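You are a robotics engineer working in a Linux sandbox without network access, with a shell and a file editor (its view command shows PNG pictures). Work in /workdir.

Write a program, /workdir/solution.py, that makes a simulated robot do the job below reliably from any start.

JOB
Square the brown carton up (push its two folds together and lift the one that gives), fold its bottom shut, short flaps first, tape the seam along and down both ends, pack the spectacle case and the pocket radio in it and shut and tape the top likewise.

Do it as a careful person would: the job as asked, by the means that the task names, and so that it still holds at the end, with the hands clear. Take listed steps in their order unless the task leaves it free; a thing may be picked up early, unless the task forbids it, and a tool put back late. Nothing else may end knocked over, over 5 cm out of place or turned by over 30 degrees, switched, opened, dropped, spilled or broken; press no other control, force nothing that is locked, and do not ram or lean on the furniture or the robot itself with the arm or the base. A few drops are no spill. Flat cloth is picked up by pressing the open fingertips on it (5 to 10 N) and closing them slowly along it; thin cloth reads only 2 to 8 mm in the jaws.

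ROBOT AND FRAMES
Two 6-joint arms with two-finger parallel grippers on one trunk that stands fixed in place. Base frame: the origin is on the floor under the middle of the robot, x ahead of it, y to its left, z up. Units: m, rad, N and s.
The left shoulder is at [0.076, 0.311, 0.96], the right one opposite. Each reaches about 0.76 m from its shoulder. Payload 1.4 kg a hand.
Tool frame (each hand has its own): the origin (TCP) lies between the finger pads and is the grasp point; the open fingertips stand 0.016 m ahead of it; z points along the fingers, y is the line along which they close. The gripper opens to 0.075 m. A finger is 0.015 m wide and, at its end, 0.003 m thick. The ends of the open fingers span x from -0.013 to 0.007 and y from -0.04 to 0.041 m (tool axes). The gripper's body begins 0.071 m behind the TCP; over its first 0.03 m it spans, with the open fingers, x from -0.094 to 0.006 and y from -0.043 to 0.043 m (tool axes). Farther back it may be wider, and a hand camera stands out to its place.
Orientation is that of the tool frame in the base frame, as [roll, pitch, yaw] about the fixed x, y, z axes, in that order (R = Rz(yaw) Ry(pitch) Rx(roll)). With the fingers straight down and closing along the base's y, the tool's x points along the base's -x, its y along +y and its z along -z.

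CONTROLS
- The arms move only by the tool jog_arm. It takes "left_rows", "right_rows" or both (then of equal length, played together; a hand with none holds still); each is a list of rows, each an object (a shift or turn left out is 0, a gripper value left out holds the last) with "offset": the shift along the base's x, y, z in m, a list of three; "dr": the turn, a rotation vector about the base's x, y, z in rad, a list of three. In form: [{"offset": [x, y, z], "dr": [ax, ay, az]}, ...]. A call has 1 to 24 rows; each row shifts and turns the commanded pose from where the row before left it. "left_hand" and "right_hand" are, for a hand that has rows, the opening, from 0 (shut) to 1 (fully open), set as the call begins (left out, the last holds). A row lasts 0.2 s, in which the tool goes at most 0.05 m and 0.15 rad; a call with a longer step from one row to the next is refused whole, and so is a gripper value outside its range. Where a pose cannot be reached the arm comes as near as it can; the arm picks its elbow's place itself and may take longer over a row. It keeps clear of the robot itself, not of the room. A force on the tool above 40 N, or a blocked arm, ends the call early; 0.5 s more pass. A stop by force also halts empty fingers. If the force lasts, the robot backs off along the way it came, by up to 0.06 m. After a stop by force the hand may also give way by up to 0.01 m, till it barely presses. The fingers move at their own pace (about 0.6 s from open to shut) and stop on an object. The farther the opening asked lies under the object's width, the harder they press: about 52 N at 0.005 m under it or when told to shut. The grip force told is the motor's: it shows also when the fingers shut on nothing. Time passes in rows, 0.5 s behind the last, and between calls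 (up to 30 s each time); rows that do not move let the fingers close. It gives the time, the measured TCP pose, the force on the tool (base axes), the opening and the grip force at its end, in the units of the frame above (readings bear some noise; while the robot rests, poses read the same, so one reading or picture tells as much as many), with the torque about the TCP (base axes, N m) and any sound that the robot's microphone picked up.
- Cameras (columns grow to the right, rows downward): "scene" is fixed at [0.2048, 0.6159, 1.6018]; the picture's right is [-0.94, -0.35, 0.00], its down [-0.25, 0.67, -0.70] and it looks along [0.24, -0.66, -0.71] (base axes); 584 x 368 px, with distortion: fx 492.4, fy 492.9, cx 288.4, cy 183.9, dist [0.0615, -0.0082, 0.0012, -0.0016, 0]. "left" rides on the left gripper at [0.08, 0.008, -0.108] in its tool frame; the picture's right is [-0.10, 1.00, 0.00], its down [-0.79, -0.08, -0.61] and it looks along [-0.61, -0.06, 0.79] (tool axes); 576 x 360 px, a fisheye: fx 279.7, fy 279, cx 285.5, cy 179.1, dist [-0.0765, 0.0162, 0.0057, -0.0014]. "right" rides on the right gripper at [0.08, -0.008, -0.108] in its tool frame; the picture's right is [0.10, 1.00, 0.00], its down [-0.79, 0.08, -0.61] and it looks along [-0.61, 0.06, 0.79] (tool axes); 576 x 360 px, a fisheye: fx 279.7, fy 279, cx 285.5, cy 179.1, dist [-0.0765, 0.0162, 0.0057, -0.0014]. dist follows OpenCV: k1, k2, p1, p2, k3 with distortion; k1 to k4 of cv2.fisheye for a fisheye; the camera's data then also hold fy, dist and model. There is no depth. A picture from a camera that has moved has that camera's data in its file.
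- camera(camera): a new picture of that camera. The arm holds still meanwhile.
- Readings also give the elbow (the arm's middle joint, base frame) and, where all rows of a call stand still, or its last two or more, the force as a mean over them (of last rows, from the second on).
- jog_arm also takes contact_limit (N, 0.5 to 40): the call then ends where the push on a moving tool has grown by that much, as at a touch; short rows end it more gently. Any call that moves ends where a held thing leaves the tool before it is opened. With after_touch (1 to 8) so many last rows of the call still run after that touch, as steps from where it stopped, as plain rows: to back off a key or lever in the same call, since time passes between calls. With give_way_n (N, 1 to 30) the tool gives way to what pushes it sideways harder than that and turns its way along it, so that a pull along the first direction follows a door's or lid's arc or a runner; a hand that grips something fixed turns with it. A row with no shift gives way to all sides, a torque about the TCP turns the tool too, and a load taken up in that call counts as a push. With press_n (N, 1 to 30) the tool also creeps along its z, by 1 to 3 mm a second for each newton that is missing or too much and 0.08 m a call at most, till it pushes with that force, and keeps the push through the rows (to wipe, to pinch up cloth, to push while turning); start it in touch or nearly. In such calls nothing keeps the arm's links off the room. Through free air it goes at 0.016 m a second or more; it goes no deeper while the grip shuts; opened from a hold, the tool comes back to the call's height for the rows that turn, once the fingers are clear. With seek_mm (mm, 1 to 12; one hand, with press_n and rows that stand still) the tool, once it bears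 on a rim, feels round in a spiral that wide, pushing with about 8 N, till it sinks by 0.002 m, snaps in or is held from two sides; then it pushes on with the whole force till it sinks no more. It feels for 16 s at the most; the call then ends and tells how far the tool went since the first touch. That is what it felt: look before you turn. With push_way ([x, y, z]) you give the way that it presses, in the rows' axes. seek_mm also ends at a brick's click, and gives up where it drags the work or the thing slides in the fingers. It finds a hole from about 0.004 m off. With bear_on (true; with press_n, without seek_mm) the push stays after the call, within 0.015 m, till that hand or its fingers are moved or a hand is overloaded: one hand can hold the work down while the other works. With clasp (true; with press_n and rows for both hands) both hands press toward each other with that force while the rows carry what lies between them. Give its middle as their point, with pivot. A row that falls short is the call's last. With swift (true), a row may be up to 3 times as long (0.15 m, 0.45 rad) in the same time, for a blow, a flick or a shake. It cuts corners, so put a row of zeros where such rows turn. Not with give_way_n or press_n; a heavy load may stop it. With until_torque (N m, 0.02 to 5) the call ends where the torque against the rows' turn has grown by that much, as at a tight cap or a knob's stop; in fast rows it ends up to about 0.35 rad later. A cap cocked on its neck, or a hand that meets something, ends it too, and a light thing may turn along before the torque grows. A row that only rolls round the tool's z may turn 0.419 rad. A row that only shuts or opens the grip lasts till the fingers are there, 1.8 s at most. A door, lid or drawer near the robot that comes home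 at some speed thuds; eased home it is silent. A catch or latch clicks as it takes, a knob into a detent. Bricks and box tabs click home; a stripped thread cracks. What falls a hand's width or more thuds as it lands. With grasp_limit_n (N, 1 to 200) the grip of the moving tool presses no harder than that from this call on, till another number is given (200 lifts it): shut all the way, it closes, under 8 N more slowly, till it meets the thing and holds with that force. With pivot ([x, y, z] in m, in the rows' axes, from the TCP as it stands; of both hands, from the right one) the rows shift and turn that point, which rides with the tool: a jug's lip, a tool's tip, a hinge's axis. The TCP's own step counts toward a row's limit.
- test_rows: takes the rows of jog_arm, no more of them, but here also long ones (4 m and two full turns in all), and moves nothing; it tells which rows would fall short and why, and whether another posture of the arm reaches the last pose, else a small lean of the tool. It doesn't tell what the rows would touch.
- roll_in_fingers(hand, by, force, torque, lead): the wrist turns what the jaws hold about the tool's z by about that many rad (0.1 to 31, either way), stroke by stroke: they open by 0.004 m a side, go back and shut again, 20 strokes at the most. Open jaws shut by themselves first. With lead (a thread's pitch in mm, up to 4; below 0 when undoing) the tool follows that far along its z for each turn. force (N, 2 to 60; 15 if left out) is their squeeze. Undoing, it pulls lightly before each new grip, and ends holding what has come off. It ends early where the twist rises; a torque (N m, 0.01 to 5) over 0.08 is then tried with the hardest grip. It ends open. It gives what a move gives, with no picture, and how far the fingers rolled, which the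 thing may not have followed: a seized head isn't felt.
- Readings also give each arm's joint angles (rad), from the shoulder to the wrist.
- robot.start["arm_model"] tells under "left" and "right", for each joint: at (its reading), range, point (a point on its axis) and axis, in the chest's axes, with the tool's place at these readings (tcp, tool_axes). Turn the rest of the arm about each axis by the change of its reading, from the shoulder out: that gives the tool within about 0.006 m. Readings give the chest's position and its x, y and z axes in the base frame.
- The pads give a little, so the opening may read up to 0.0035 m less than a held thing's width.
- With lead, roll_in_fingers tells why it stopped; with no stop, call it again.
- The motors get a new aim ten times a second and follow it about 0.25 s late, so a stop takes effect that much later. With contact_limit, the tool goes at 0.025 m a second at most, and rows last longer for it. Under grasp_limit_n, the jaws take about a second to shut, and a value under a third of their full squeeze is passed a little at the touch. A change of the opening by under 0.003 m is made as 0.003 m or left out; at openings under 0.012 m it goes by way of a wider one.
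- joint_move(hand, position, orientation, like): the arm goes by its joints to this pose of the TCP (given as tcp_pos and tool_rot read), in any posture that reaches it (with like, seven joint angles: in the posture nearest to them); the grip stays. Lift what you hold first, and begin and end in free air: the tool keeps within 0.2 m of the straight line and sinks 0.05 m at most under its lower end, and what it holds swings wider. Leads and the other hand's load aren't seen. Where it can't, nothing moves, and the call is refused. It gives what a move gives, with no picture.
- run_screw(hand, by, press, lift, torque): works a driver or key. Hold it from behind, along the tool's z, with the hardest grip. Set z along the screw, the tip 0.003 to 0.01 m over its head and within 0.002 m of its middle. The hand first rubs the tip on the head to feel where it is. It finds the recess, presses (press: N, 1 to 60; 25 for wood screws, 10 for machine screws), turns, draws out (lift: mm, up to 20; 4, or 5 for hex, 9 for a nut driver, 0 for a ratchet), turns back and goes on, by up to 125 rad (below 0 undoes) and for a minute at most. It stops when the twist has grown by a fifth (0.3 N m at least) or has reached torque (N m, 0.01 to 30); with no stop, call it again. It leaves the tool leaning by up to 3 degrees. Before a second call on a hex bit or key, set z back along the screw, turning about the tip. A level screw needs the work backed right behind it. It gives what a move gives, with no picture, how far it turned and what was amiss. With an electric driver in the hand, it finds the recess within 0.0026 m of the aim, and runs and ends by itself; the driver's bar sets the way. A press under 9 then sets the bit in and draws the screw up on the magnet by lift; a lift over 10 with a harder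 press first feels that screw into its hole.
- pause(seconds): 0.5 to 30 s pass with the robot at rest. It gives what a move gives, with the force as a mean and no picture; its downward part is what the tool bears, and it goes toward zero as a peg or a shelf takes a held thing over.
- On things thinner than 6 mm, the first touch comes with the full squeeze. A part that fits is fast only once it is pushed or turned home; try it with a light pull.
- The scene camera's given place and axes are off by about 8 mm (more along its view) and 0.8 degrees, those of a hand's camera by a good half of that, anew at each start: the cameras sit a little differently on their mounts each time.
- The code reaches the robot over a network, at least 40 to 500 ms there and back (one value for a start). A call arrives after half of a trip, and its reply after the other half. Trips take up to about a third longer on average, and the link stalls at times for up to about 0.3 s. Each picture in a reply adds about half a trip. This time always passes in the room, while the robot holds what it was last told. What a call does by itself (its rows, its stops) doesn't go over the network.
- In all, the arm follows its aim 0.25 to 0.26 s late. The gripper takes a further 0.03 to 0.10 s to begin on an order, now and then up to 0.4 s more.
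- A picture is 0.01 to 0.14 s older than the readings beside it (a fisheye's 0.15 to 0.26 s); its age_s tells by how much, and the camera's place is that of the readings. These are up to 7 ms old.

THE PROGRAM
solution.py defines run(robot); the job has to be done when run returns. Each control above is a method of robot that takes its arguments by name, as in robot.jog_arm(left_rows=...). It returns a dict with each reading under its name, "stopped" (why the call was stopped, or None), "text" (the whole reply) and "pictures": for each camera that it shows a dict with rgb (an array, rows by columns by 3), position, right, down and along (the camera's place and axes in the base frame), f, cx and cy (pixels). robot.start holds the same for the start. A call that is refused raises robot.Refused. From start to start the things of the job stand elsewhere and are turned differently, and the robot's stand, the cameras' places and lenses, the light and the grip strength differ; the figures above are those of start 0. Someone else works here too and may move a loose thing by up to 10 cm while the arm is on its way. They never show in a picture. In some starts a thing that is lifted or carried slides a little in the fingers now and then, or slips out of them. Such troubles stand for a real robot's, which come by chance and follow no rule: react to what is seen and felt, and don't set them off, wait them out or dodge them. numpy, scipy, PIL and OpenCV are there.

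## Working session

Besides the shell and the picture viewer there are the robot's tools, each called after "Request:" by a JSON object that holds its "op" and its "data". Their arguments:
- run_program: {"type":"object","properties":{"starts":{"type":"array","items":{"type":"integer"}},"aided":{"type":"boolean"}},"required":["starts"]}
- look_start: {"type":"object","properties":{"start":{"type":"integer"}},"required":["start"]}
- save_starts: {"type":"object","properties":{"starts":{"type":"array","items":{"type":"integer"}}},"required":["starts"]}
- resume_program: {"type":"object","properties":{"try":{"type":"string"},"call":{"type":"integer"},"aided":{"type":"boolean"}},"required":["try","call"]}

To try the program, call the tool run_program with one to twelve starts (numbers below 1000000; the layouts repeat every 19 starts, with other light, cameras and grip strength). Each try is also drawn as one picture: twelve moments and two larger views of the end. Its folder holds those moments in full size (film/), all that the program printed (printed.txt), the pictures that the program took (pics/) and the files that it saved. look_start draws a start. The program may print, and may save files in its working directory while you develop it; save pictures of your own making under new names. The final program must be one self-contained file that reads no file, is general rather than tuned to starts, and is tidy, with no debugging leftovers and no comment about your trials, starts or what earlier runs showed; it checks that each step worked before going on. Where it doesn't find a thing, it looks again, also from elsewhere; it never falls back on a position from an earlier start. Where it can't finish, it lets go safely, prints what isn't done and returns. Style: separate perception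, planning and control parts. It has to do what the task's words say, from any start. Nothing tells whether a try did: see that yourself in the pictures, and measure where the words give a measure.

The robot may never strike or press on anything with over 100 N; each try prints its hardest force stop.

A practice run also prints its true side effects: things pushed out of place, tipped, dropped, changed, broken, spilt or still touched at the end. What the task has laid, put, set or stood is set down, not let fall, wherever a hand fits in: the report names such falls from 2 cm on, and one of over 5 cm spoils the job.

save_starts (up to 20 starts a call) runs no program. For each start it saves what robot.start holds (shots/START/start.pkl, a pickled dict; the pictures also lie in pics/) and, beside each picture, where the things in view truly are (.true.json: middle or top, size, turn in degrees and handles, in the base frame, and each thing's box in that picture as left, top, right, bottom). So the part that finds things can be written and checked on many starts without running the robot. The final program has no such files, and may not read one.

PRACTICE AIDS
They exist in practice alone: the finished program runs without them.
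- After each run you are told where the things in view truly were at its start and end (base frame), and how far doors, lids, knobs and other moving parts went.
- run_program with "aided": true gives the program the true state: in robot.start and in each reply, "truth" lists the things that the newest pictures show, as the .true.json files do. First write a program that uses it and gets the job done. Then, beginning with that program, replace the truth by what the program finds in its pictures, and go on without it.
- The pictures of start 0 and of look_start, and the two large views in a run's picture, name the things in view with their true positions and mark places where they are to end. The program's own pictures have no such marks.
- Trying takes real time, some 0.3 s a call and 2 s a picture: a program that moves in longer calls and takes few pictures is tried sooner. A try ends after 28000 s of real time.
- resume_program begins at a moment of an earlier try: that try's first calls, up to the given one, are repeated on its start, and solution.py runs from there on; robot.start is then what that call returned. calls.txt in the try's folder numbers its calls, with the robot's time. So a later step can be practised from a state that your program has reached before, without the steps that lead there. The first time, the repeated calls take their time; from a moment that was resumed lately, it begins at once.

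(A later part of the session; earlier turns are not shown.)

View /workdir/pics/s0.png

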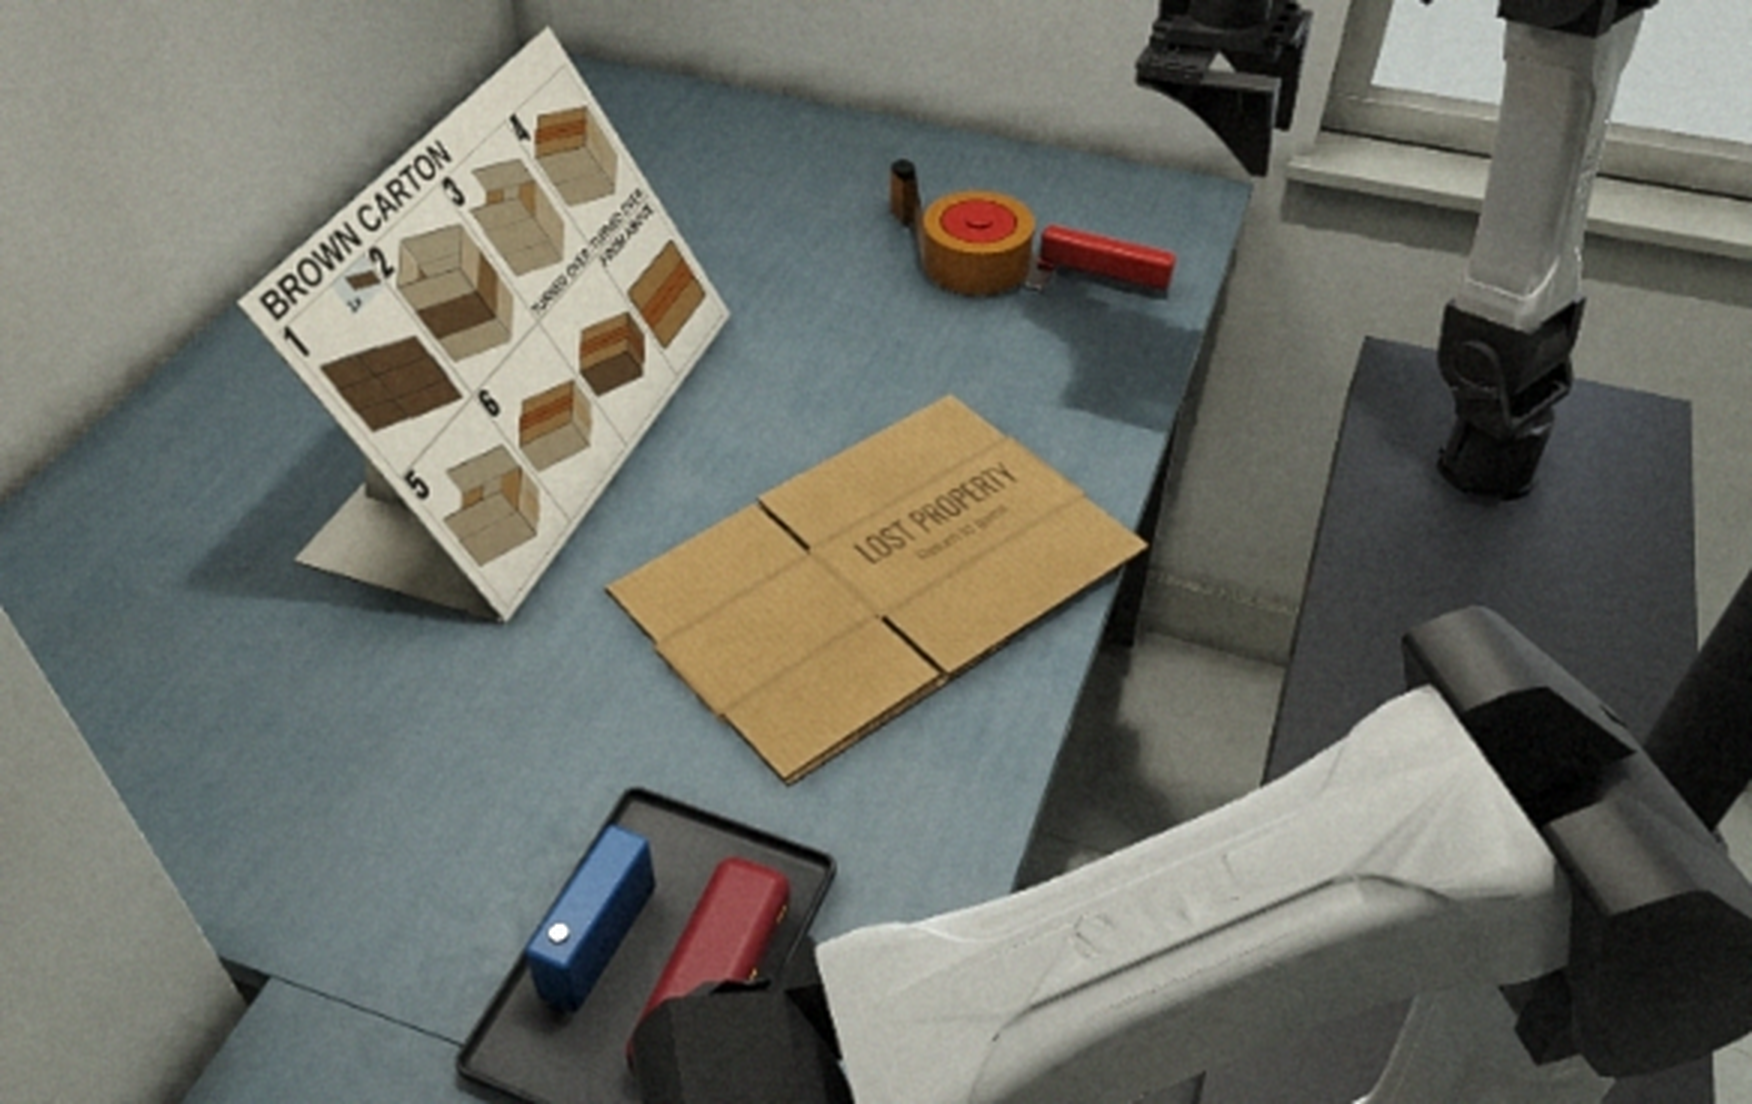

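View /workdir/pics/m0.png

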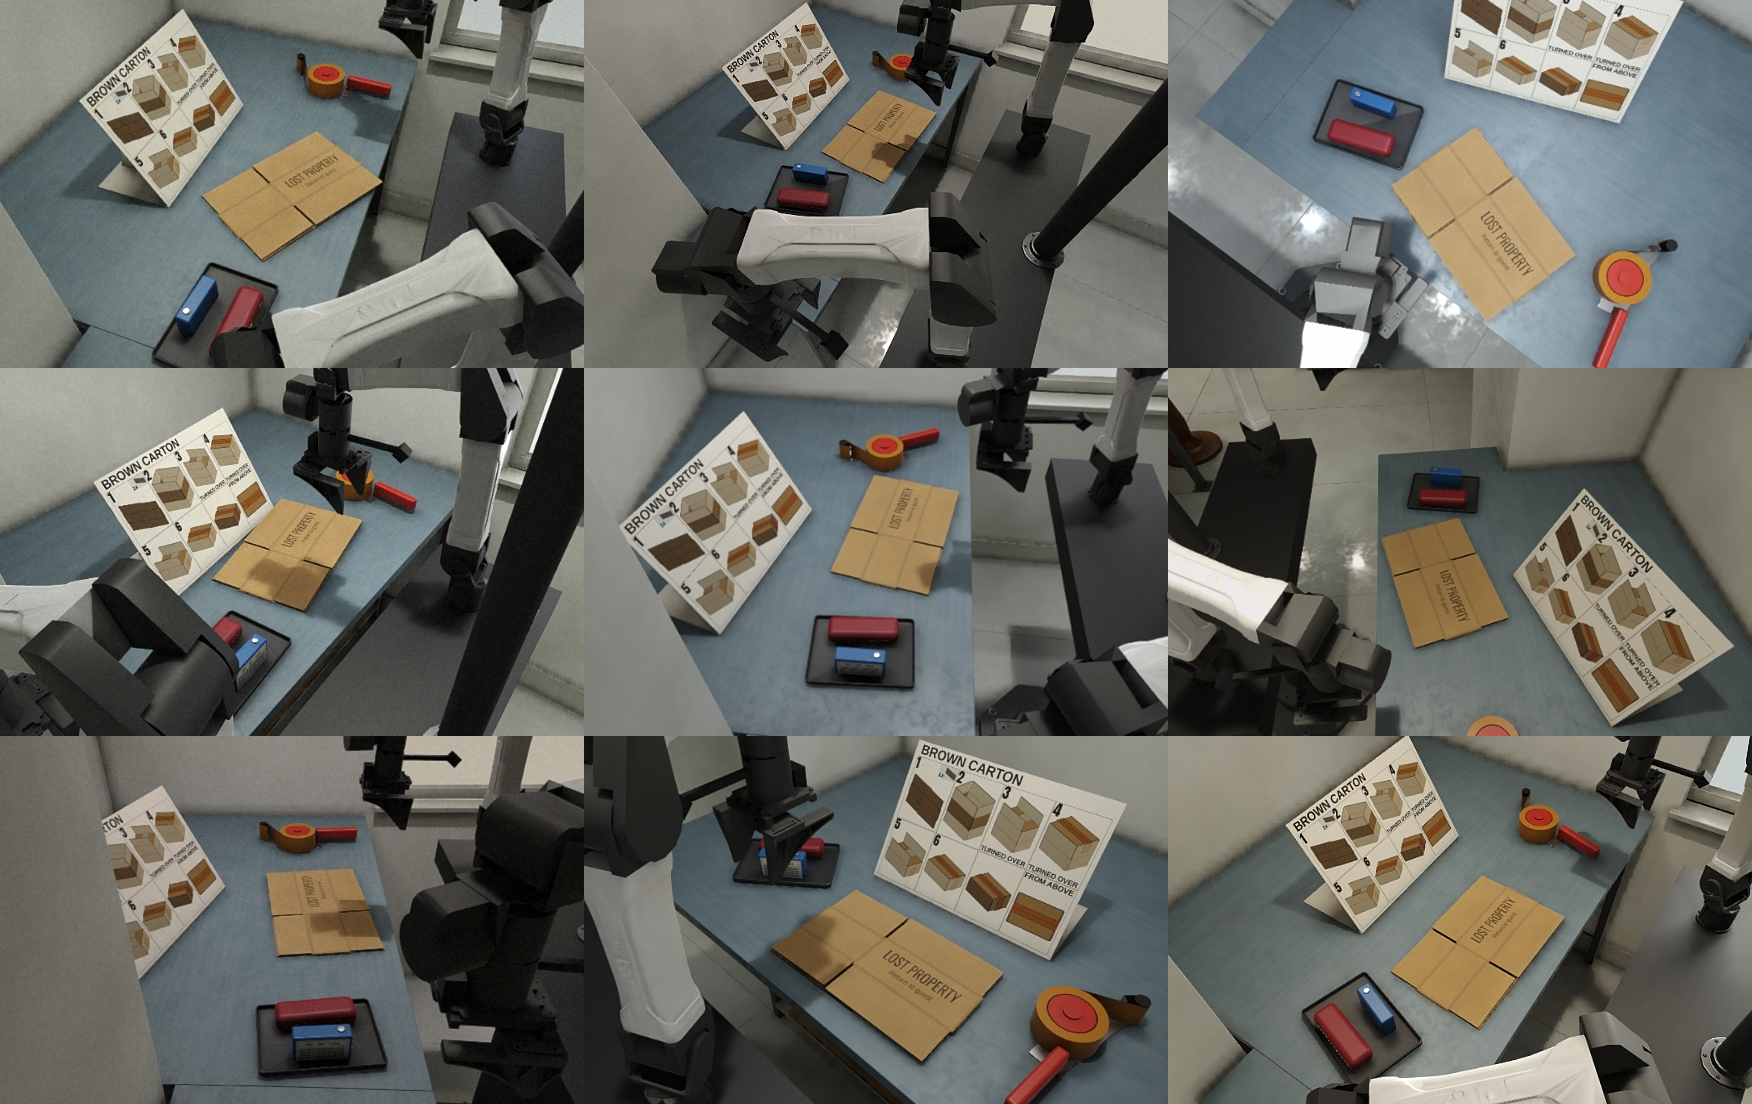

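View /workdir/pics/m1.png

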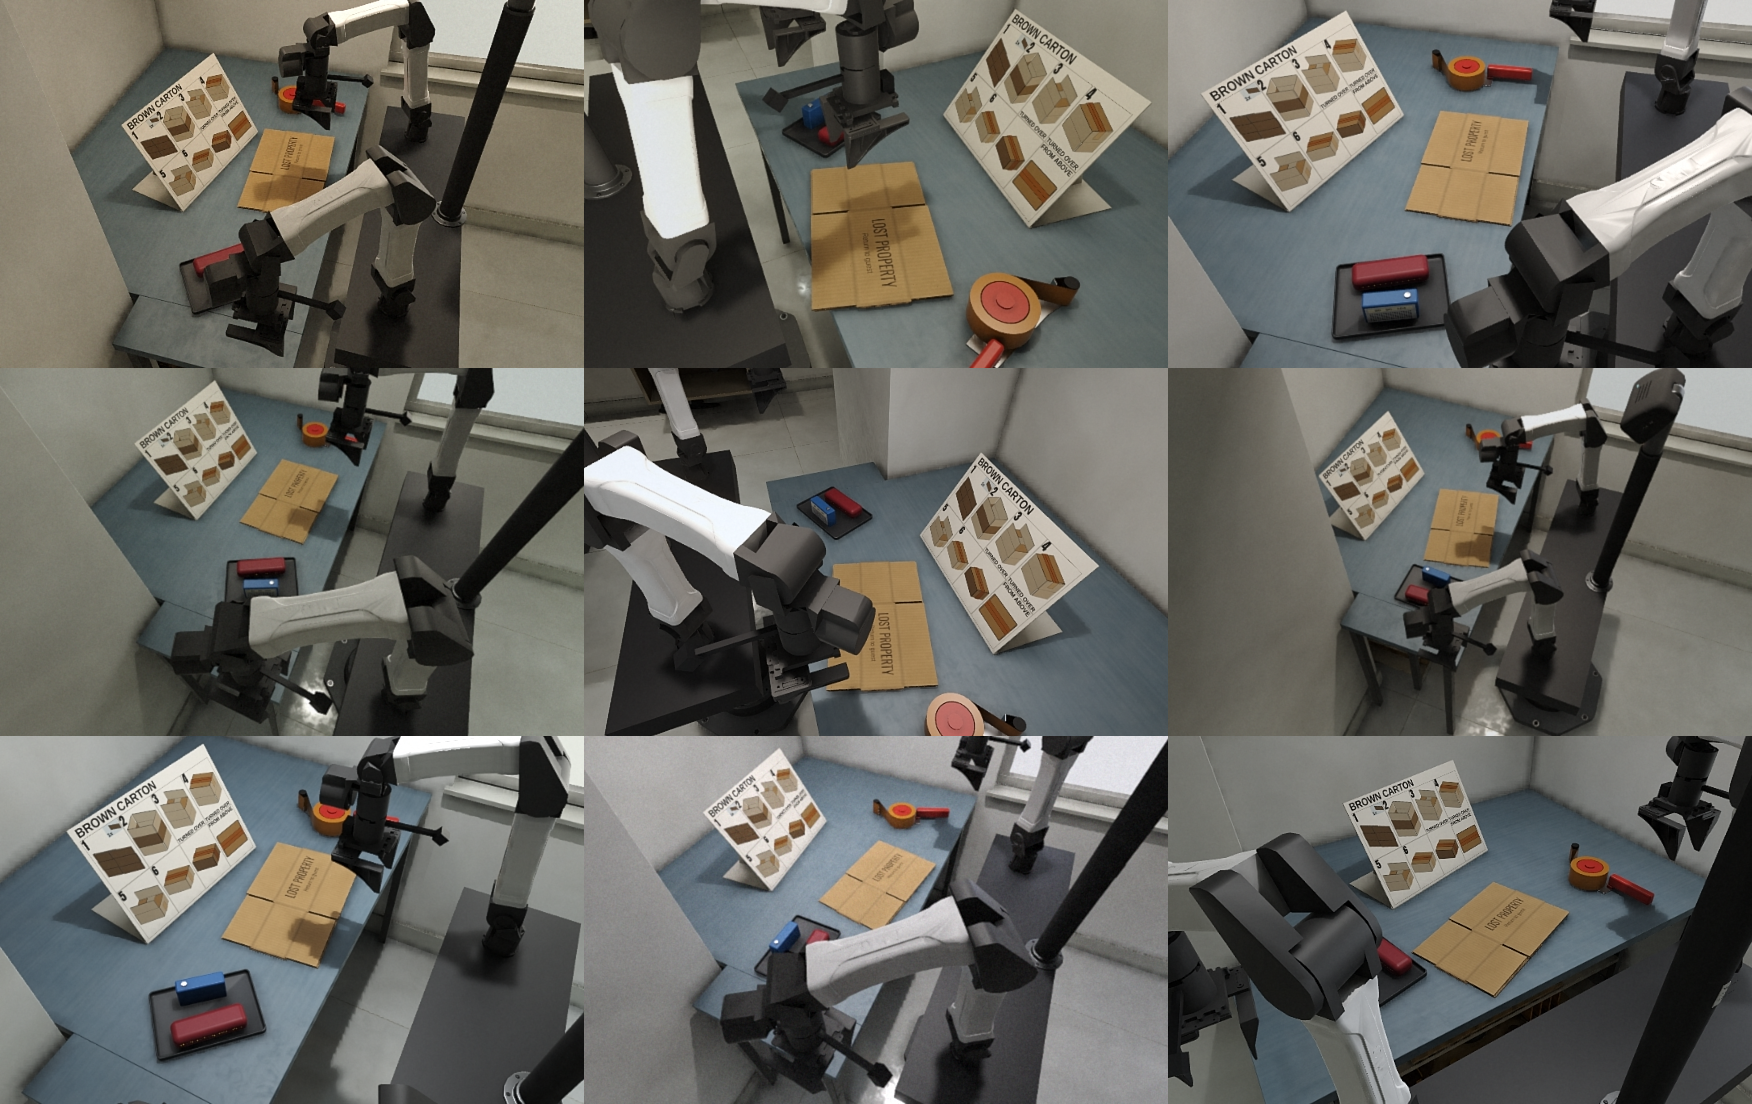

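```bash
cd /workdir; python3 -c "
import json,pickle
for i in range(19):
    T={}
    for c in ['scene','left','right']:
        for t in json.load(open(f'shots/{i}/pics/000_{c}.true.json'))['things']: T[t['name']]=t
    d=pickle.load(open(f'shots/{i}/start.pkl','rb'))
    print('---',i, d['left_tcp_pos'], d['right_tcp_pos'], d['chest position'], d['scene']['position'] if 'scene' in d else d['pictures']['scene']['position'], d['pictures']['scene']['f'], d['pictures']['scene']['rgb'].shape, d['pictures']['left']['f'], d['pictures']['left']['rgb'].shape,d['pictures']['left']['model'])
    for n,t in T.items():
        if 'moves' in t: continue
        print('   ',n,t.get('centre',t.get('top')),t.get('size'),t.get('yaw'),t.get('foot_top_z',''),t.get('handles',''))
"; python3 -c "
import json
T={}
for i in range(19):
    for c in ['scene','left','right']:
        for t in json.load(open(f'/workdir/shots/{i}/pics/000_{c}.true.json'))['things']: T.setdefault(t['name'],(i,t))
for n,t in T.items(): print(t)
"
```

```text
--- 0 [0.2565, 0.4722, 0.9598] [0.2669, -0.4541, 1.0141] [0.0, 0.0, 0.96] [0.2048 0.6159 1.6018] 492.4 (368, 584, 3) 279.7 (360, 576, 3) fisheye
    brown carton [0.52, -0.091, 0.737] [0.22, 0.091, 0.004] -121.0 [0.735, 0.738] 
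    spectacle case [0.456, 0.22, 0.757] [0.052, 0.15, 0.036] 0.0 [0.739, 0.775] 
    brown carton inside [0.486, -0.071, 0.813] [0.208, 0.138] -121.0  
    pocket radio [0.538, 0.217, 0.77] [0.1, 0.03, 0.062] 86.0 [0.739, 0.801] 
    red tape gun [0.497, -0.593, 0.764] [0.307, 0.125, 0.058] -3.0 [0.735, 0.793] [[0.402, -0.606, 0.764]]
    lost property tray [0.496, 0.218, 0.742] [0.16, 0.22, 0.014] -2.0 [0.735, 0.749] 
--- 1 [0.2899, 0.4231, 1.0051] [0.3137, -0.2391, 0.9995] [-0.0, 0.0, 0.9599] [0.1138 0.4965 1.5934] 341.0 (368, 584, 3) 279.7 (360, 576, 3) fisheye
    brown carton [0.514, -0.186, 0.737] [0.22, 0.091, 0.004] -93.0 [0.735, 0.738] 
    spectacle case [0.569, 0.103, 0.757] [0.052, 0.15, 0.036] -68.0 [0.739, 0.775] 
    brown carton inside [0.475, -0.184, 0.813] [0.208, 0.138] -93.0  
    pocket radio [0.597, 0.026, 0.77] [0.1, 0.03, 0.062] 18.0 [0.739, 0.801] 
--- 2 [0.2819, 0.4337, 0.959] [0.2802, -0.1813, 1.0051] [-0.0, 0.0001, 0.96] [ 0.3886 -0.2781  1.8356] 489.0 (368, 584, 3) 279.7 (360, 576, 3) fisheye
    brown carton [0.555, -0.169, 0.737] [0.22, 0.091, 0.004] -109.0 [0.735, 0.738] 
    spectacle case [0.527, 0.088, 0.757] [0.052, 0.15, 0.036] 18.0 [0.739, 0.775] 
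    brown carton inside [0.518, -0.157, 0.813] [0.208, 0.138] -109.0  
    pocket radio [0.605, 0.111, 0.77] [0.1, 0.03, 0.062] 104.0 [0.739, 0.801] 
--- 3 [0.3083, 0.3763, 0.958] [0.3092, -0.284, 0.9954] [-0.0, -0.0, 0.9602] [-0.0947  0.4149  1.5238] 492.4 (368, 584, 3) 279.7 (360, 576, 3) fisheye
    brown carton [0.481, -0.267, 0.737] [0.22, 0.091, 0.004] -79.0 [0.735, 0.738] 
    spectacle case [0.421, 0.017, 0.757] [0.052, 0.15, 0.036] -173.0 [0.739, 0.775] 
    brown carton inside [0.442, -0.275, 0.813] [0.208, 0.138] -79.0  
    pocket radio [0.339, 0.009, 0.77] [0.1, 0.03, 0.062] -87.0 [0.739, 0.801] 
    lost property tray [0.381, 0.013, 0.742] [0.16, 0.22, 0.014] -175.0 [0.735, 0.749] 
    carton leaflet [0.714, -0.231, 0.868] [0.42, 0.193, 0.265] -84.0 [0.735, 1.0] 
--- 4 [0.2812, 0.4328, 0.9965] [0.2873, -0.1706, 1.0037] [-0.0001, 0.0001, 0.9599] [0.4967 0.6313 1.6481] 492.4 (368, 584, 3) 279.7 (360, 576, 3) fisheye
    brown carton [0.548, -0.174, 0.737] [0.22, 0.091, 0.004] -100.0 [0.735, 0.738] 
    spectacle case [0.584, 0.072, 0.757] [0.052, 0.15, 0.036] 96.0 [0.739, 0.775] 
    brown carton inside [0.509, -0.167, 0.813] [0.208, 0.138] -100.0  
    pocket radio [0.579, 0.154, 0.77] [0.1, 0.03, 0.062] -178.0 [0.739, 0.801] 
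--- 5 [0.2295, 0.503, 1.0087] [0.2877, -0.4205, 0.959] [0.0002, -0.0001, 0.9601] [ 0.497  -0.6612  1.6347] 397.3 (368, 584, 3) 279.7 (360, 576, 3) fisheye
    brown carton [0.502, 0.021, 0.737] [0.22, 0.091, 0.004] -77.0 [0.735, 0.738] 
    spectacle case [0.554, 0.228, 0.757] [0.052, 0.15, 0.036] 80.0 [0.739, 0.775] 
    brown carton inside [0.464, 0.012, 0.813] [0.208, 0.138] -77.0  
    pocket radio [0.571, 0.308, 0.77] [0.1, 0.03, 0.062] 166.0 [0.739, 0.801] 
    red tape gun [0.549, -0.502, 0.764] [0.307, 0.125, 0.058] 0.0 [0.735, 0.793] [[0.456, -0.52, 0.764]]
--- 6 [0.2888, 0.4244, 1.0159] [0.3053, -0.2492, 0.9987] [0.0002, -0.0002, 0.96] [0.5148 0.771  1.4282] 492.4 (368, 584, 3) 279.7 (360, 576, 3) fisheye
    brown carton [0.465, -0.201, 0.737] [0.22, 0.091, 0.004] -82.0 [0.735, 0.738] 
    spectacle case [0.49, 0.11, 0.757] [0.052, 0.15, 0.036] 99.0 [0.739, 0.775] 
    brown carton inside [0.425, -0.206, 0.813] [0.208, 0.138] -82.0  
    pocket radio [0.48, 0.191, 0.77] [0.1, 0.03, 0.062] -175.0 [0.739, 0.801] 
    lost property tray [0.485, 0.15, 0.742] [0.16, 0.22, 0.014] 97.0 [0.735, 0.749] 
--- 7 [0.2837, 0.4264, 0.9608] [0.2843, -0.1748, 1.029] [-0.0001, -0.0001, 0.9599] [-0.0071 -0.6591  1.4325] 492.4 (368, 584, 3) 279.7 (360, 576, 3) fisheye
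    brown carton [0.471, -0.179, 0.737] [0.22, 0.091, 0.004] -89.0 [0.735, 0.738] 
    spectacle case [0.583, 0.137, 0.757] [0.052, 0.15, 0.036] -141.0 [0.739, 0.775] 
    brown carton inside [0.431, -0.18, 0.813] [0.208, 0.138] -89.0  
    pocket radio [0.518, 0.088, 0.77] [0.1, 0.03, 0.062] -55.0 [0.739, 0.801] 
--- 8 [0.2279, 0.4977, 0.9976] [0.2889, -0.4205, 0.9587] [-0.0, -0.0002, 0.96] [0.1247 0.5303 1.6607] 492.4 (368, 584, 3) 279.7 (360, 576, 3) fisheye
    brown carton [0.479, 0.015, 0.737] [0.22, 0.091, 0.004] -93.0 [0.735, 0.738] 
    spectacle case [0.58, 0.296, 0.757] [0.052, 0.15, 0.036] -105.0 [0.739, 0.775] 
    brown carton inside [0.44, 0.017, 0.813] [0.208, 0.138] -93.0  
    pocket radio [0.556, 0.218, 0.77] [0.1, 0.03, 0.062] -19.0 [0.739, 0.801] 
    red tape gun [0.519, -0.489, 0.764] [0.307, 0.125, 0.058] -15.0 [0.735, 0.793] [[0.424, -0.482, 0.764]]
--- 9 [0.2572, 0.4751, 0.9611] [0.3, -0.1466, 0.9967] [0.0, 0.0001, 0.9598] [0.1399 0.9058 1.807 ] 492.4 (368, 584, 3) 279.7 (360, 576, 3) fisheye
    brown carton [0.42, -0.101, 0.737] [0.22, 0.091, 0.004] -86.0 [0.735, 0.738] 
    spectacle case [0.501, 0.217, 0.757] [0.052, 0.15, 0.036] 129.0 [0.739, 0.775] 
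    brown carton inside [0.381, -0.104, 0.813] [0.208, 0.138] -86.0  
    pocket radio [0.452, 0.283, 0.77] [0.1, 0.03, 0.062] -145.0 [0.739, 0.801] 
    lost property tray [0.477, 0.249, 0.742] [0.16, 0.22, 0.014] 127.0 [0.735, 0.749] 
--- 10 [0.3152, 0.1149, 0.9876] [0.3358, -0.2061, 0.9606] [-0.0002, 0.0001, 0.9599] [ 0.168  -0.7112  1.3849] 423.1 (368, 584, 3) 279.7 (360, 576, 3) fisheye
    spectacle case [0.457, 0.122, 0.757] [0.052, 0.15, 0.036] 118.0 [0.739, 0.775] 
    brown carton inside [0.375, -0.116, 0.813] [0.208, 0.138] -108.0  
    pocket radio [0.42, 0.196, 0.77] [0.1, 0.03, 0.062] -156.0 [0.739, 0.801] 
    lost property tray [0.439, 0.158, 0.742] [0.16, 0.22, 0.014] 116.0 [0.735, 0.749] 
    red tape gun [0.469, -0.496, 0.764] [0.307, 0.125, 0.058] 22.0 [0.735, 0.793] [[0.388, -0.547, 0.764]]
--- 11 [0.2423, 0.4849, 0.9814] [0.2794, -0.4402, 0.9589] [-0.0001, 0.0, 0.9601] [0.3092 0.737  1.5626] 492.4 (368, 584, 3) 279.7 (360, 576, 3) fisheye
    brown carton [0.494, -0.051, 0.737] [0.22, 0.091, 0.004] -87.0 [0.735, 0.738] 
    spectacle case [0.577, 0.24, 0.757] [0.052, 0.15, 0.036] 114.0 [0.739, 0.775] 
    brown carton inside [0.455, -0.053, 0.813] [0.208, 0.138] -87.0  
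    pocket radio [0.546, 0.316, 0.77] [0.1, 0.03, 0.062] -160.0 [0.739, 0.801] 
    red tape gun [0.56, -0.484, 0.764] [0.307, 0.125, 0.058] 4.0 [0.735, 0.793] [[0.468, -0.508, 0.764]]
--- 12 [0.2891, 0.4199, 0.96] [0.3075, -0.2472, 1.0212] [-0.0002, 0.0001, 0.9601] [0.2088 0.535  1.6034] 326.5 (368, 584, 3) 279.7 (360, 576, 3) fisheye
    brown carton [0.532, -0.202, 0.737] [0.22, 0.091, 0.004] -92.0 [0.735, 0.738] 
    spectacle case [0.5, 0.057, 0.757] [0.052, 0.15, 0.036] 117.0 [0.739, 0.775] 
    brown carton inside [0.492, -0.2, 0.813] [0.208, 0.138] -92.0  
    pocket radio [0.465, 0.131, 0.77] [0.1, 0.03, 0.062] -157.0 [0.739, 0.801] 
    lost property tray [0.483, 0.093, 0.742] [0.16, 0.22, 0.014] 115.0 [0.735, 0.749] 
--- 13 [0.2949, 0.4155, 1.0058] [0.2213, -0.5033, 0.9957] [-0.0001, -0.0001, 0.96] [ 0.2872 -0.763   1.5069] 346.7 (368, 584, 3) 279.7 (360, 576, 3) fisheye
    brown carton [0.472, -0.227, 0.737] [0.22, 0.091, 0.004] -106.0 [0.735, 0.738] 
    spectacle case [0.483, 0.152, 0.757] [0.052, 0.15, 0.036] -154.0 [0.739, 0.775] 
    brown carton inside [0.434, -0.216, 0.813] [0.208, 0.138] -106.0  
    pocket radio [0.408, 0.119, 0.77] [0.1, 0.03, 0.062] -68.0 [0.739, 0.801] 
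    red tape gun [0.47, -0.61, 0.764] [0.307, 0.125, 0.058] 10.0 [0.735, 0.793] [[0.381, -0.643, 0.764]]
    lost property tray [0.446, 0.136, 0.742] [0.16, 0.22, 0.014] -156.0 [0.735, 0.749] 
--- 14 [0.2644, 0.4613, 0.9601] [0.2954, -0.1563, 0.9969] [0.0001, -0.0, 0.9599] [0.0481 1.0138 2.1934] 492.4 (368, 584, 3) 279.7 (360, 576, 3) fisheye
    brown carton [0.472, -0.085, 0.737] [0.22, 0.091, 0.004] -77.0 [0.735, 0.738] 
    spectacle case [0.486, 0.201, 0.757] [0.052, 0.15, 0.036] -89.0 [0.739, 0.775] 
    brown carton inside [0.433, -0.094, 0.813] [0.208, 0.138] -77.0  
    pocket radio [0.484, 0.119, 0.77] [0.1, 0.03, 0.062] -3.0 [0.739, 0.801] 
    lost property tray [0.485, 0.161, 0.742] [0.16, 0.22, 0.014] -91.0 [0.735, 0.749] 
--- 15 [0.2985, 0.3996, 0.9599] [0.3163, -0.2772, 0.9615] [-0.0002, -0.0, 0.96] [0.172  0.4471 1.6437] 492.4 (368, 584, 3) 279.7 (360, 576, 3) fisheye
    brown carton [0.526, -0.253, 0.737] [0.22, 0.091, 0.004] -84.0 [0.735, 0.738] 
    spectacle case [0.528, 0.08, 0.757] [0.052, 0.15, 0.036] -45.0 [0.739, 0.775] 
    brown carton inside [0.487, -0.257, 0.813] [0.208, 0.138] -84.0  
    pocket radio [0.584, 0.021, 0.77] [0.1, 0.03, 0.062] 41.0 [0.739, 0.801] 
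--- 16 [0.2635, 0.4643, 0.9602] [0.2625, -0.4649, 1.0011] [-0.0001, -0.0001, 0.96] [0.1257 0.6036 1.58  ] 345.0 (368, 584, 3) 279.7 (360, 576, 3) fisheye
    brown carton [0.479, -0.096, 0.737] [0.22, 0.091, 0.004] -99.0 [0.735, 0.738] 
    spectacle case [0.522, 0.183, 0.757] [0.052, 0.15, 0.036] 2.0 [0.739, 0.775] 
    brown carton inside [0.44, -0.09, 0.813] [0.208, 0.138] -99.0  
    pocket radio [0.604, 0.184, 0.77] [0.1, 0.03, 0.062] 88.0 [0.739, 0.801] 
    red tape gun [0.503, -0.55, 0.764] [0.307, 0.125, 0.058] 22.0 [0.735, 0.793] [[0.423, -0.602, 0.764]]
--- 17 [0.2686, 0.458, 0.96] [0.2548, -0.4675, 1.0073] [0.0, -0.0001, 0.96] [-0.1841  0.3739  1.4829] 443.2 (368, 584, 3) 279.7 (360, 576, 3) fisheye
    brown carton [0.473, -0.094, 0.737] [0.22, 0.091, 0.004] -69.0 [0.735, 0.738] 
    spectacle case [0.558, 0.113, 0.757] [0.052, 0.15, 0.036] 104.0 [0.739, 0.775] 
    brown carton inside [0.436, -0.108, 0.813] [0.208, 0.138] -69.0  
    pocket radio [0.54, 0.193, 0.77] [0.1, 0.03, 0.062] -169.0 [0.739, 0.801] 
    red tape gun [0.511, -0.548, 0.764] [0.307, 0.125, 0.058] 6.0 [0.735, 0.793] [[0.42, -0.575, 0.764]]
--- 18 [0.2747, 0.4441, 1.0057] [0.3083, -0.1286, 1.0077] [0.0, 0.0002, 0.96] [ 0.0842 -0.6567  1.5066] 492.4 (368, 584, 3) 279.7 (360, 576, 3) fisheye
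    brown carton [0.462, -0.156, 0.737] [0.22, 0.091, 0.004] -77.0 [0.735, 0.738] 
    spectacle case [0.451, 0.243, 0.757] [0.052, 0.15, 0.036] -69.0 [0.739, 0.775] 
    brown carton inside [0.424, -0.165, 0.813] [0.208, 0.138] -77.0  
    pocket radio [0.477, 0.166, 0.77] [0.1, 0.03, 0.062] 17.0 [0.739, 0.801] 
    lost property tray [0.464, 0.205, 0.742] [0.16, 0.22, 0.014] -71.0 [0.735, 0.749] 
(0, {'name': 'brown carton', 'centre': [0.52, -0.091, 0.737], 'size': [0.22, 0.091, 0.004], 'yaw': -121.0, 'tilt': 0, 'foot_top_z': [0.735, 0.738], 'box': [217, 206, 296, 241]})
(0, {'name': 'spectacle case', 'centre': [0.456, 0.22, 0.757], 'size': [0.052, 0.15, 0.036], 'yaw': 0.0, 'tilt': 0, 'foot_top_z': [0.739, 0.775], 'box': [209, 286, 263, 359]})
(0, {'name': 'brown carton inside', 'top': [0.486, -0.071, 0.813], 'size': [0.208, 0.138], 'yaw': -121.0})
(0, {'name': 'pocket radio', 'centre': [0.538, 0.217, 0.77], 'size': [0.1, 0.03, 0.062], 'yaw': 86.0, 'tilt': 0, 'foot_top_z': [0.739, 0.801], 'box': [175, 275, 219, 338]})
(0, {'name': 'brown carton right wall', 'centre': [0.425, -0.25, 0.739], 'moves': 'turns', 'axis': [-0.86, 0.51, 0.0], 'pivot': [0.464, -0.185, 0.738], 'now': 2.0, 'shut_open': [90.0, 0.0]})
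(0, {'name': 'brown carton right bottom flap', 'centre': [0.357, -0.209, 0.739], 'handles': [[0.343, -0.173, 0.739]], 'moves': 'turns', 'axis': [0.51, 0.86, -0.03], 'pivot': [0.389, -0.228, 0.739], 'now': -0.0, 'shut_open': [90.0, 0.0]})
(0, {'name': 'red tape gun', 'centre': [0.497, -0.593, 0.764], 'size': [0.307, 0.125, 0.058], 'yaw': -3.0, 'tilt': 0, 'foot_top_z': [0.735, 0.793], 'handles': [[0.402, -0.606, 0.764]], 'box': [296, 53, 392, 99]})
(0, {'name': 'brown carton back wall', 'centre': [0.443, -0.22, 0.746], 'moves': 'turns', 'axis': [-0.86, 0.51, 0.0], 'pivot': [0.387, -0.314, 0.744], 'now': 178.0, 'shut_open': [90.0, 0.0], 'box': [269, 145, 362, 206]})
(0, {'name': 'brown carton back bottom flap', 'centre': [0.371, -0.177, 0.746], 'handles': [[0.327, -0.192, 0.746]], 'moves': 'turns', 'axis': [-0.51, -0.86, 0.0], 'pivot': [0.404, -0.196, 0.746], 'now': 0.0, 'shut_open': [90.0, 0.0], 'box': [296, 165, 383, 225]})
(0, {'name': 'brown carton back top flap', 'centre': [0.515, -0.263, 0.746], 'handles': [[0.541, -0.278, 0.746]], 'moves': 'turns', 'axis': [0.51, 0.86, 0.0], 'pivot': [0.482, -0.243, 0.746], 'now': 0.0, 'shut_open': [90.0, 0.0], 'box': [252, 132, 335, 182]})
(0, {'name': 'lost property tray', 'centre': [0.496, 0.218, 0.742], 'size': [0.16, 0.22, 0.014], 'yaw': -2.0, 'tilt': 0, 'foot_top_z': [0.735, 0.749], 'box': [151, 262, 279, 373]})
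(1, {'name': 'brown carton front bottom flap', 'centre': [0.431, -0.181, 0.737], 'handles': [[0.403, -0.144, 0.737]], 'moves': 'turns', 'axis': [0.05, 1.0, 0.0], 'pivot': [0.469, -0.183, 0.737], 'now': 0.0, 'shut_open': [90.0, 0.0], 'box': [280, 140, 333, 184]})
(1, {'name': 'brown carton left bottom flap', 'centre': [0.436, -0.146, 0.743], 'handles': [[0.405, -0.169, 0.744]], 'moves': 'turns', 'axis': [-0.05, -1.0, 0.03], 'pivot': [0.474, -0.148, 0.743], 'now': 0.0, 'shut_open': [90.0, 0.0], 'box': [278, 143, 321, 182]})
(1, {'name': 'brown carton left wall', 'centre': [0.516, -0.151, 0.743], 'moves': 'turns', 'axis': [-1.0, 0.05, 0.0], 'pivot': [0.512, -0.225, 0.744], 'now': 2.0, 'shut_open': [90.0, 0.0], 'box': [256, 133, 303, 173]})
(1, {'name': 'brown carton front top flap', 'centre': [0.598, -0.19, 0.737], 'handles': [[0.628, -0.192, 0.737]], 'moves': 'turns', 'axis': [-0.05, -1.0, 0.0], 'pivot': [0.56, -0.188, 0.737], 'now': 0.0, 'shut_open': [90.0, 0.0], 'box': [237, 125, 280, 162]})
(1, {'name': 'brown carton left top flap', 'centre': [0.596, -0.155, 0.743], 'handles': [[0.626, -0.156, 0.743]], 'moves': 'turns', 'axis': [0.05, 1.0, -0.03], 'pivot': [0.558, -0.153, 0.743], 'now': 0.0, 'shut_open': [90.0, 0.0], 'box': [238, 125, 281, 161]})
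(3, {'name': 'carton leaflet', 'centre': [0.714, -0.231, 0.868], 'size': [0.42, 0.193, 0.265], 'yaw': -84.0, 'tilt': 0, 'foot_top_z': [0.735, 1.0], 'box': [92, 39, 273, 228]})
(7, {'name': 'brown carton right top flap', 'centre': [0.554, -0.362, 0.739], 'handles': [[0.584, -0.362, 0.739]], 'moves': 'turns', 'axis': [0.02, -1.0, 0.03], 'pivot': [0.516, -0.363, 0.739], 'now': -0.0, 'shut_open': [90.0, 0.0], 'box': [398, 240, 418, 262]})
```

```bash
mkdir -p /workdir/dev && cd /workdir/dev && cat > lib0.py <<'EOF'
import numpy as np, cv2, pickle, json
from scipy.spatial.transform import Rotation as Rot
np.set_printoptions(precision=4, suppress=True, linewidth=200)

def unit(v):
    v = np.asarray(v, float); return v / np.linalg.norm(v)
def rotv(v): return Rot.from_rotvec(np.asarray(v, float)).as_matrix()
def logr(R): return Rot.from_matrix(R).as_rotvec()
def rz(a): return rotv([0, 0, a])
def frame(z, x=None, y=None):
    z = unit(z)
    if x is not None:
        x = unit(np.asarray(x, float) - z * np.dot(z, x)); y = np.cross(z, x)
    else:
        y = unit(np.asarray(y, float) - z * np.dot(z, y)); x = np.cross(y, z)
    return np.column_stack([x, y, z])

class Kin:
    J = [0, 1, 3, 4, 5, 6]
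    def __init__(s, m, chest):
        s.q0 = np.array(m['at'])[s.J]
        s.rng = np.array(m['range'])[s.J]
        s.pt = np.array(m['point'])[s.J] + chest
        s.ax = np.array([unit(m['axis'][j]) for j in s.J])
        s.p0 = np.array(m['tcp']) + chest
        u, _, vt = np.linalg.svd(np.array(m['tool_axes']).T); s.R0 = u @ vt
        s.K = np.array([[[0, -a[2], a[1]], [a[2], 0, -a[0]], [-a[1], a[0], 0]] for a in s.ax])
        s.K2 = s.K @ s.K
    def chain(s, q):
        d = q - s.q0
        Rs = np.eye(3) + np.sin(d)[:, None, None] * s.K + (1 - np.cos(d))[:, None, None] * s.K2
        R = np.eye(3); t = np.zeros(3); P = np.empty((6, 3)); A = np.empty((6, 3))
        for i in range(6):
            P[i] = R @ s.pt[i] + t; A[i] = R @ s.ax[i]
            R = R @ Rs[i]; t = P[i] - R @ s.pt[i]
        return R @ s.p0 + t, R @ s.R0, P, A
    def ik(s, p, R, q=None, n=60):
        q = (s.q0 if q is None else q).copy()
        for _ in range(n):
            pp, RR, P, A = s.chain(q)
            e = np.r_[p - pp, 0.2 * logr(R @ RR.T)]
            if e @ e < 1e-9: break
            Jm = np.vstack([np.cross(A, pp - P).T, 0.2 * A.T])
            dq = Jm.T @ np.linalg.solve(Jm @ Jm.T + 1e-4 * np.eye(6), e)
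            dq *= min(1, 0.4 / np.abs(dq).max())
            q = np.clip(q + dq, s.rng[:, 0], s.rng[:, 1])
        return q, np.linalg.norm(e)
    def margin(s, q): return min((q - s.rng[:, 0]).min(), (s.rng[:, 1] - q).min())

def project(c, P):
    P = np.atleast_2d(P) - np.asarray(c['position'])
    X = P @ np.column_stack([c['right'], c['down'], c['along']])
    k = c['dist']
    if c['model'] == 'fisheye':
        r = np.hypot(X[:, 0], X[:, 1]) + 1e-12; th = np.arctan2(r, X[:, 2]); t2 = th * th
        d = th * (1 + t2 * (k[0] + t2 * (k[1] + t2 * (k[2] + t2 * k[3])))) / r
        x, y = X[:, 0] * d, X[:, 1] * d
    else:
        a, b = X[:, 0] / X[:, 2], X[:, 1] / X[:, 2]; r2 = a * a + b * b
        d = 1 + r2 * (k[0] + r2 * (k[1] + r2 * k[4]))
        x = a * d + 2 * k[2] * a * b + k[3] * (r2 + 2 * a * a); y = b * d + k[2] * (r2 + 2 * b * b) + 2 * k[3] * a * b
    return np.column_stack([c['f'] * x + c['cx'], c['fy'] * y + c['cy']])
def rays(c, uv):
    uv = np.atleast_2d(np.asarray(uv, float))
    K = np.array([[c['f'], 0, c['cx']], [0, c['fy'], c['cy']], [0, 0, 1.]])
    if c['model'] == 'fisheye': n = cv2.fisheye.undistortPoints(uv[:, None], K, np.array(c['dist'], float))[:, 0]
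    else: n = cv2.undistortPoints(uv[:, None], K, np.array(c['dist'], float))[:, 0]
    d = np.column_stack([n, np.ones(len(n))]) @ np.array([c['right'], c['down'], c['along']])
    return d / np.linalg.norm(d, axis=1)[:, None]
def onplane(c, uv, z):
    d = rays(c, uv); p = np.asarray(c['position'])
    return p + d * ((z - p[2]) / d[:, 2])[:, None]
def topview(c, z, x0, x1, y0, y1, res=0.001):
    xs = np.arange(x1, x0, -res); ys = np.arange(y1, y0, -res)
    X, Y = np.meshgrid(xs, ys, indexing='ij')
    uv = project(c, np.column_stack([X.ravel(), Y.ravel(), np.full(X.size, z)])).astype(np.float32).reshape(*X.shape, 2)
    return cv2.remap(np.ascontiguousarray(c['rgb']), uv[..., 0], uv[..., 1], cv2.INTER_LINEAR)

class Bot:
    def __init__(s, robot):
        s.r = robot; s.last = robot.start; st = robot.start
        s.truth = {}
        s.cmd = {}
        s.note(st)
        if 'arm_model' in st: s.kin = {h: Kin(st['arm_model'][h], np.array(st['chest position'])) for h in ('left', 'right')}
        for h in ('left', 'right'): s.cmd[h] = s.pose(h)
    def note(s, r):
        if 'left_tcp_pos' in r: s.last = r
        for t in r.get('truth', []) or []: s.truth[t['name']] = t
    def pose(s, h): return np.array(s.last[h + '_tcp_pos']), Rot.from_euler('xyz', s.last[h + '_tool_rot']).as_matrix()
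    def q(s, h): return np.array(s.last[h + '_joint angles'])[Kin.J]
    def go(s, left=None, right=None, step=0.04, turn=0.12, n=None, **kw):
        T = {h: t for h, t in (('left', left), ('right', right)) if t is not None}
        D = {}
        for h, (p, R) in T.items():
            p0, R0 = s.cmd[h]
            p = p0 if p is None else np.asarray(p, float); R = R0 if R is None else R
            T[h] = (p, R); D[h] = (p - p0, logr(R @ R0.T))
        N = n or max(1, max(int(np.ceil(max(np.linalg.norm(d) / step, np.linalg.norm(w) / turn))) for d, w in D.values()))
        done = 0
        while done < N:
            k = min(24, N - done)
            rows = {h + '_rows': [{'offset': (d / N).tolist(), 'dr': (w / N).tolist()}] * k for h, (d, w) in D.items()}
            r = s.r.jog_arm(**rows, **kw); s.note(r); done += k
            if r['stopped']:
                print('STOP', r['stopped'])
                for h in T: s.cmd[h] = s.pose(h)
                return r
        for h in T: s.cmd[h] = T[h]
        return r
    def cam(s, name):
        r = s.r.camera(camera=name); s.note(r); return r['pictures'][name]
    def show(s, tag=''):
        for h in ('left', 'right'):
            p, R = s.pose(h)
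            print(tag, h, 'p', p, 'err', 1000 * (p - s.cmd[h][0]).round(4), np.degrees(logr(R @ s.cmd[h][1].T)).round(1), 'F', s.last[h + '_force'], 'gap', s.last[h + '_finger_gap'], 'q', s.q(h).round(2))
EOF
cat > e1.py <<'EOF'
def run(robot):
    b = Bot(robot)
    print(robot.start.get('truth'))
    print([m for m in dir(robot) if not m.startswith('_')])
    D = frame([0,0,-1],x=[-1,0,0])
    def look(h, campos, target, up=None):
        al = unit(np.array(target) - campos)
        up = [0,0,1] if up is None else up
        # camera axes in tool frame
        s = 1 if h=='right' else -1
        Ct = frame([-0.61,0.06*s,0.79], x=[0.10*s,1,0])
        Cw = frame(al, y=up)
        R = Cw @ Ct.T
        p = np.array(campos) - R @ np.array([0.08,-0.008*s,-0.108])
        print('ik', b.kin[h].ik(p,R,b.q(h)))
        r = b.go(**{h:(p,R)}); b.show()
        b.cam(h)
        return r
    r = look('right', np.array([0.36,-0.58,1.0]), [0.52,-0.59,0.76])
    print(r['text']); print(r.keys()); print(r.get('pictures',{}).keys())
    look('right', np.array([0.50,-0.58,0.99]), [0.60,-0.59,0.76],up=[1,0,0])
    look('right', np.array([0.42,-0.44,0.94]), [0.58,-0.59,0.76])
    look('right', np.array([0.42,-0.70,0.94]), [0.58,-0.59,0.76])
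    look('right', np.array([0.42,-0.25,1.05]), [0.75,-0.25,0.87])
    look('left', np.array([0.30,0.15,1.05]), [0.45,-0.25,1.05])
    b.cam('scene')
EOF
cat > mk.sh <<'EOF'
#!/bin/bash
cat "$@" > /workdir/solution.py
EOF
chmod +x mk.sh; ./mk.sh lib0.py e1.py
python3 - <<'EOF'
exec(open('/workdir/dev/lib0.py').read())
from PIL import Image, ImageDraw
ims=[]
for i in range(19):
    d=pickle.load(open(f'/workdir/shots/{i}/start.pkl','rb'))
    im=topview(d['pictures']['scene'],0.735,0.1,1.1,-1.0,0.6,0.004)
    im=Image.fromarray(im); dr=ImageDraw.Draw(im)
    for x in np.arange(0.2,1.1,0.1): dr.line([(0,(1.1-x)/0.004),(8,(1.1-x)/0.004)],fill='yellow')
    dr.line([(0,200),(400,200)],fill='yellow');dr.line([(150,0),(150,250)],fill='yellow'); dr.text((2,2),str(i),fill='red')
    ims.append(im)
W,H=ims[0].size
m=Image.new('RGB',(W*4,H*5))
for k,im in enumerate(ims): m.paste(im,((k%4)*W,(k//4)*H))
m.save('/workdir/pics/tops.png')
EOF
```

```text
(no output)
```

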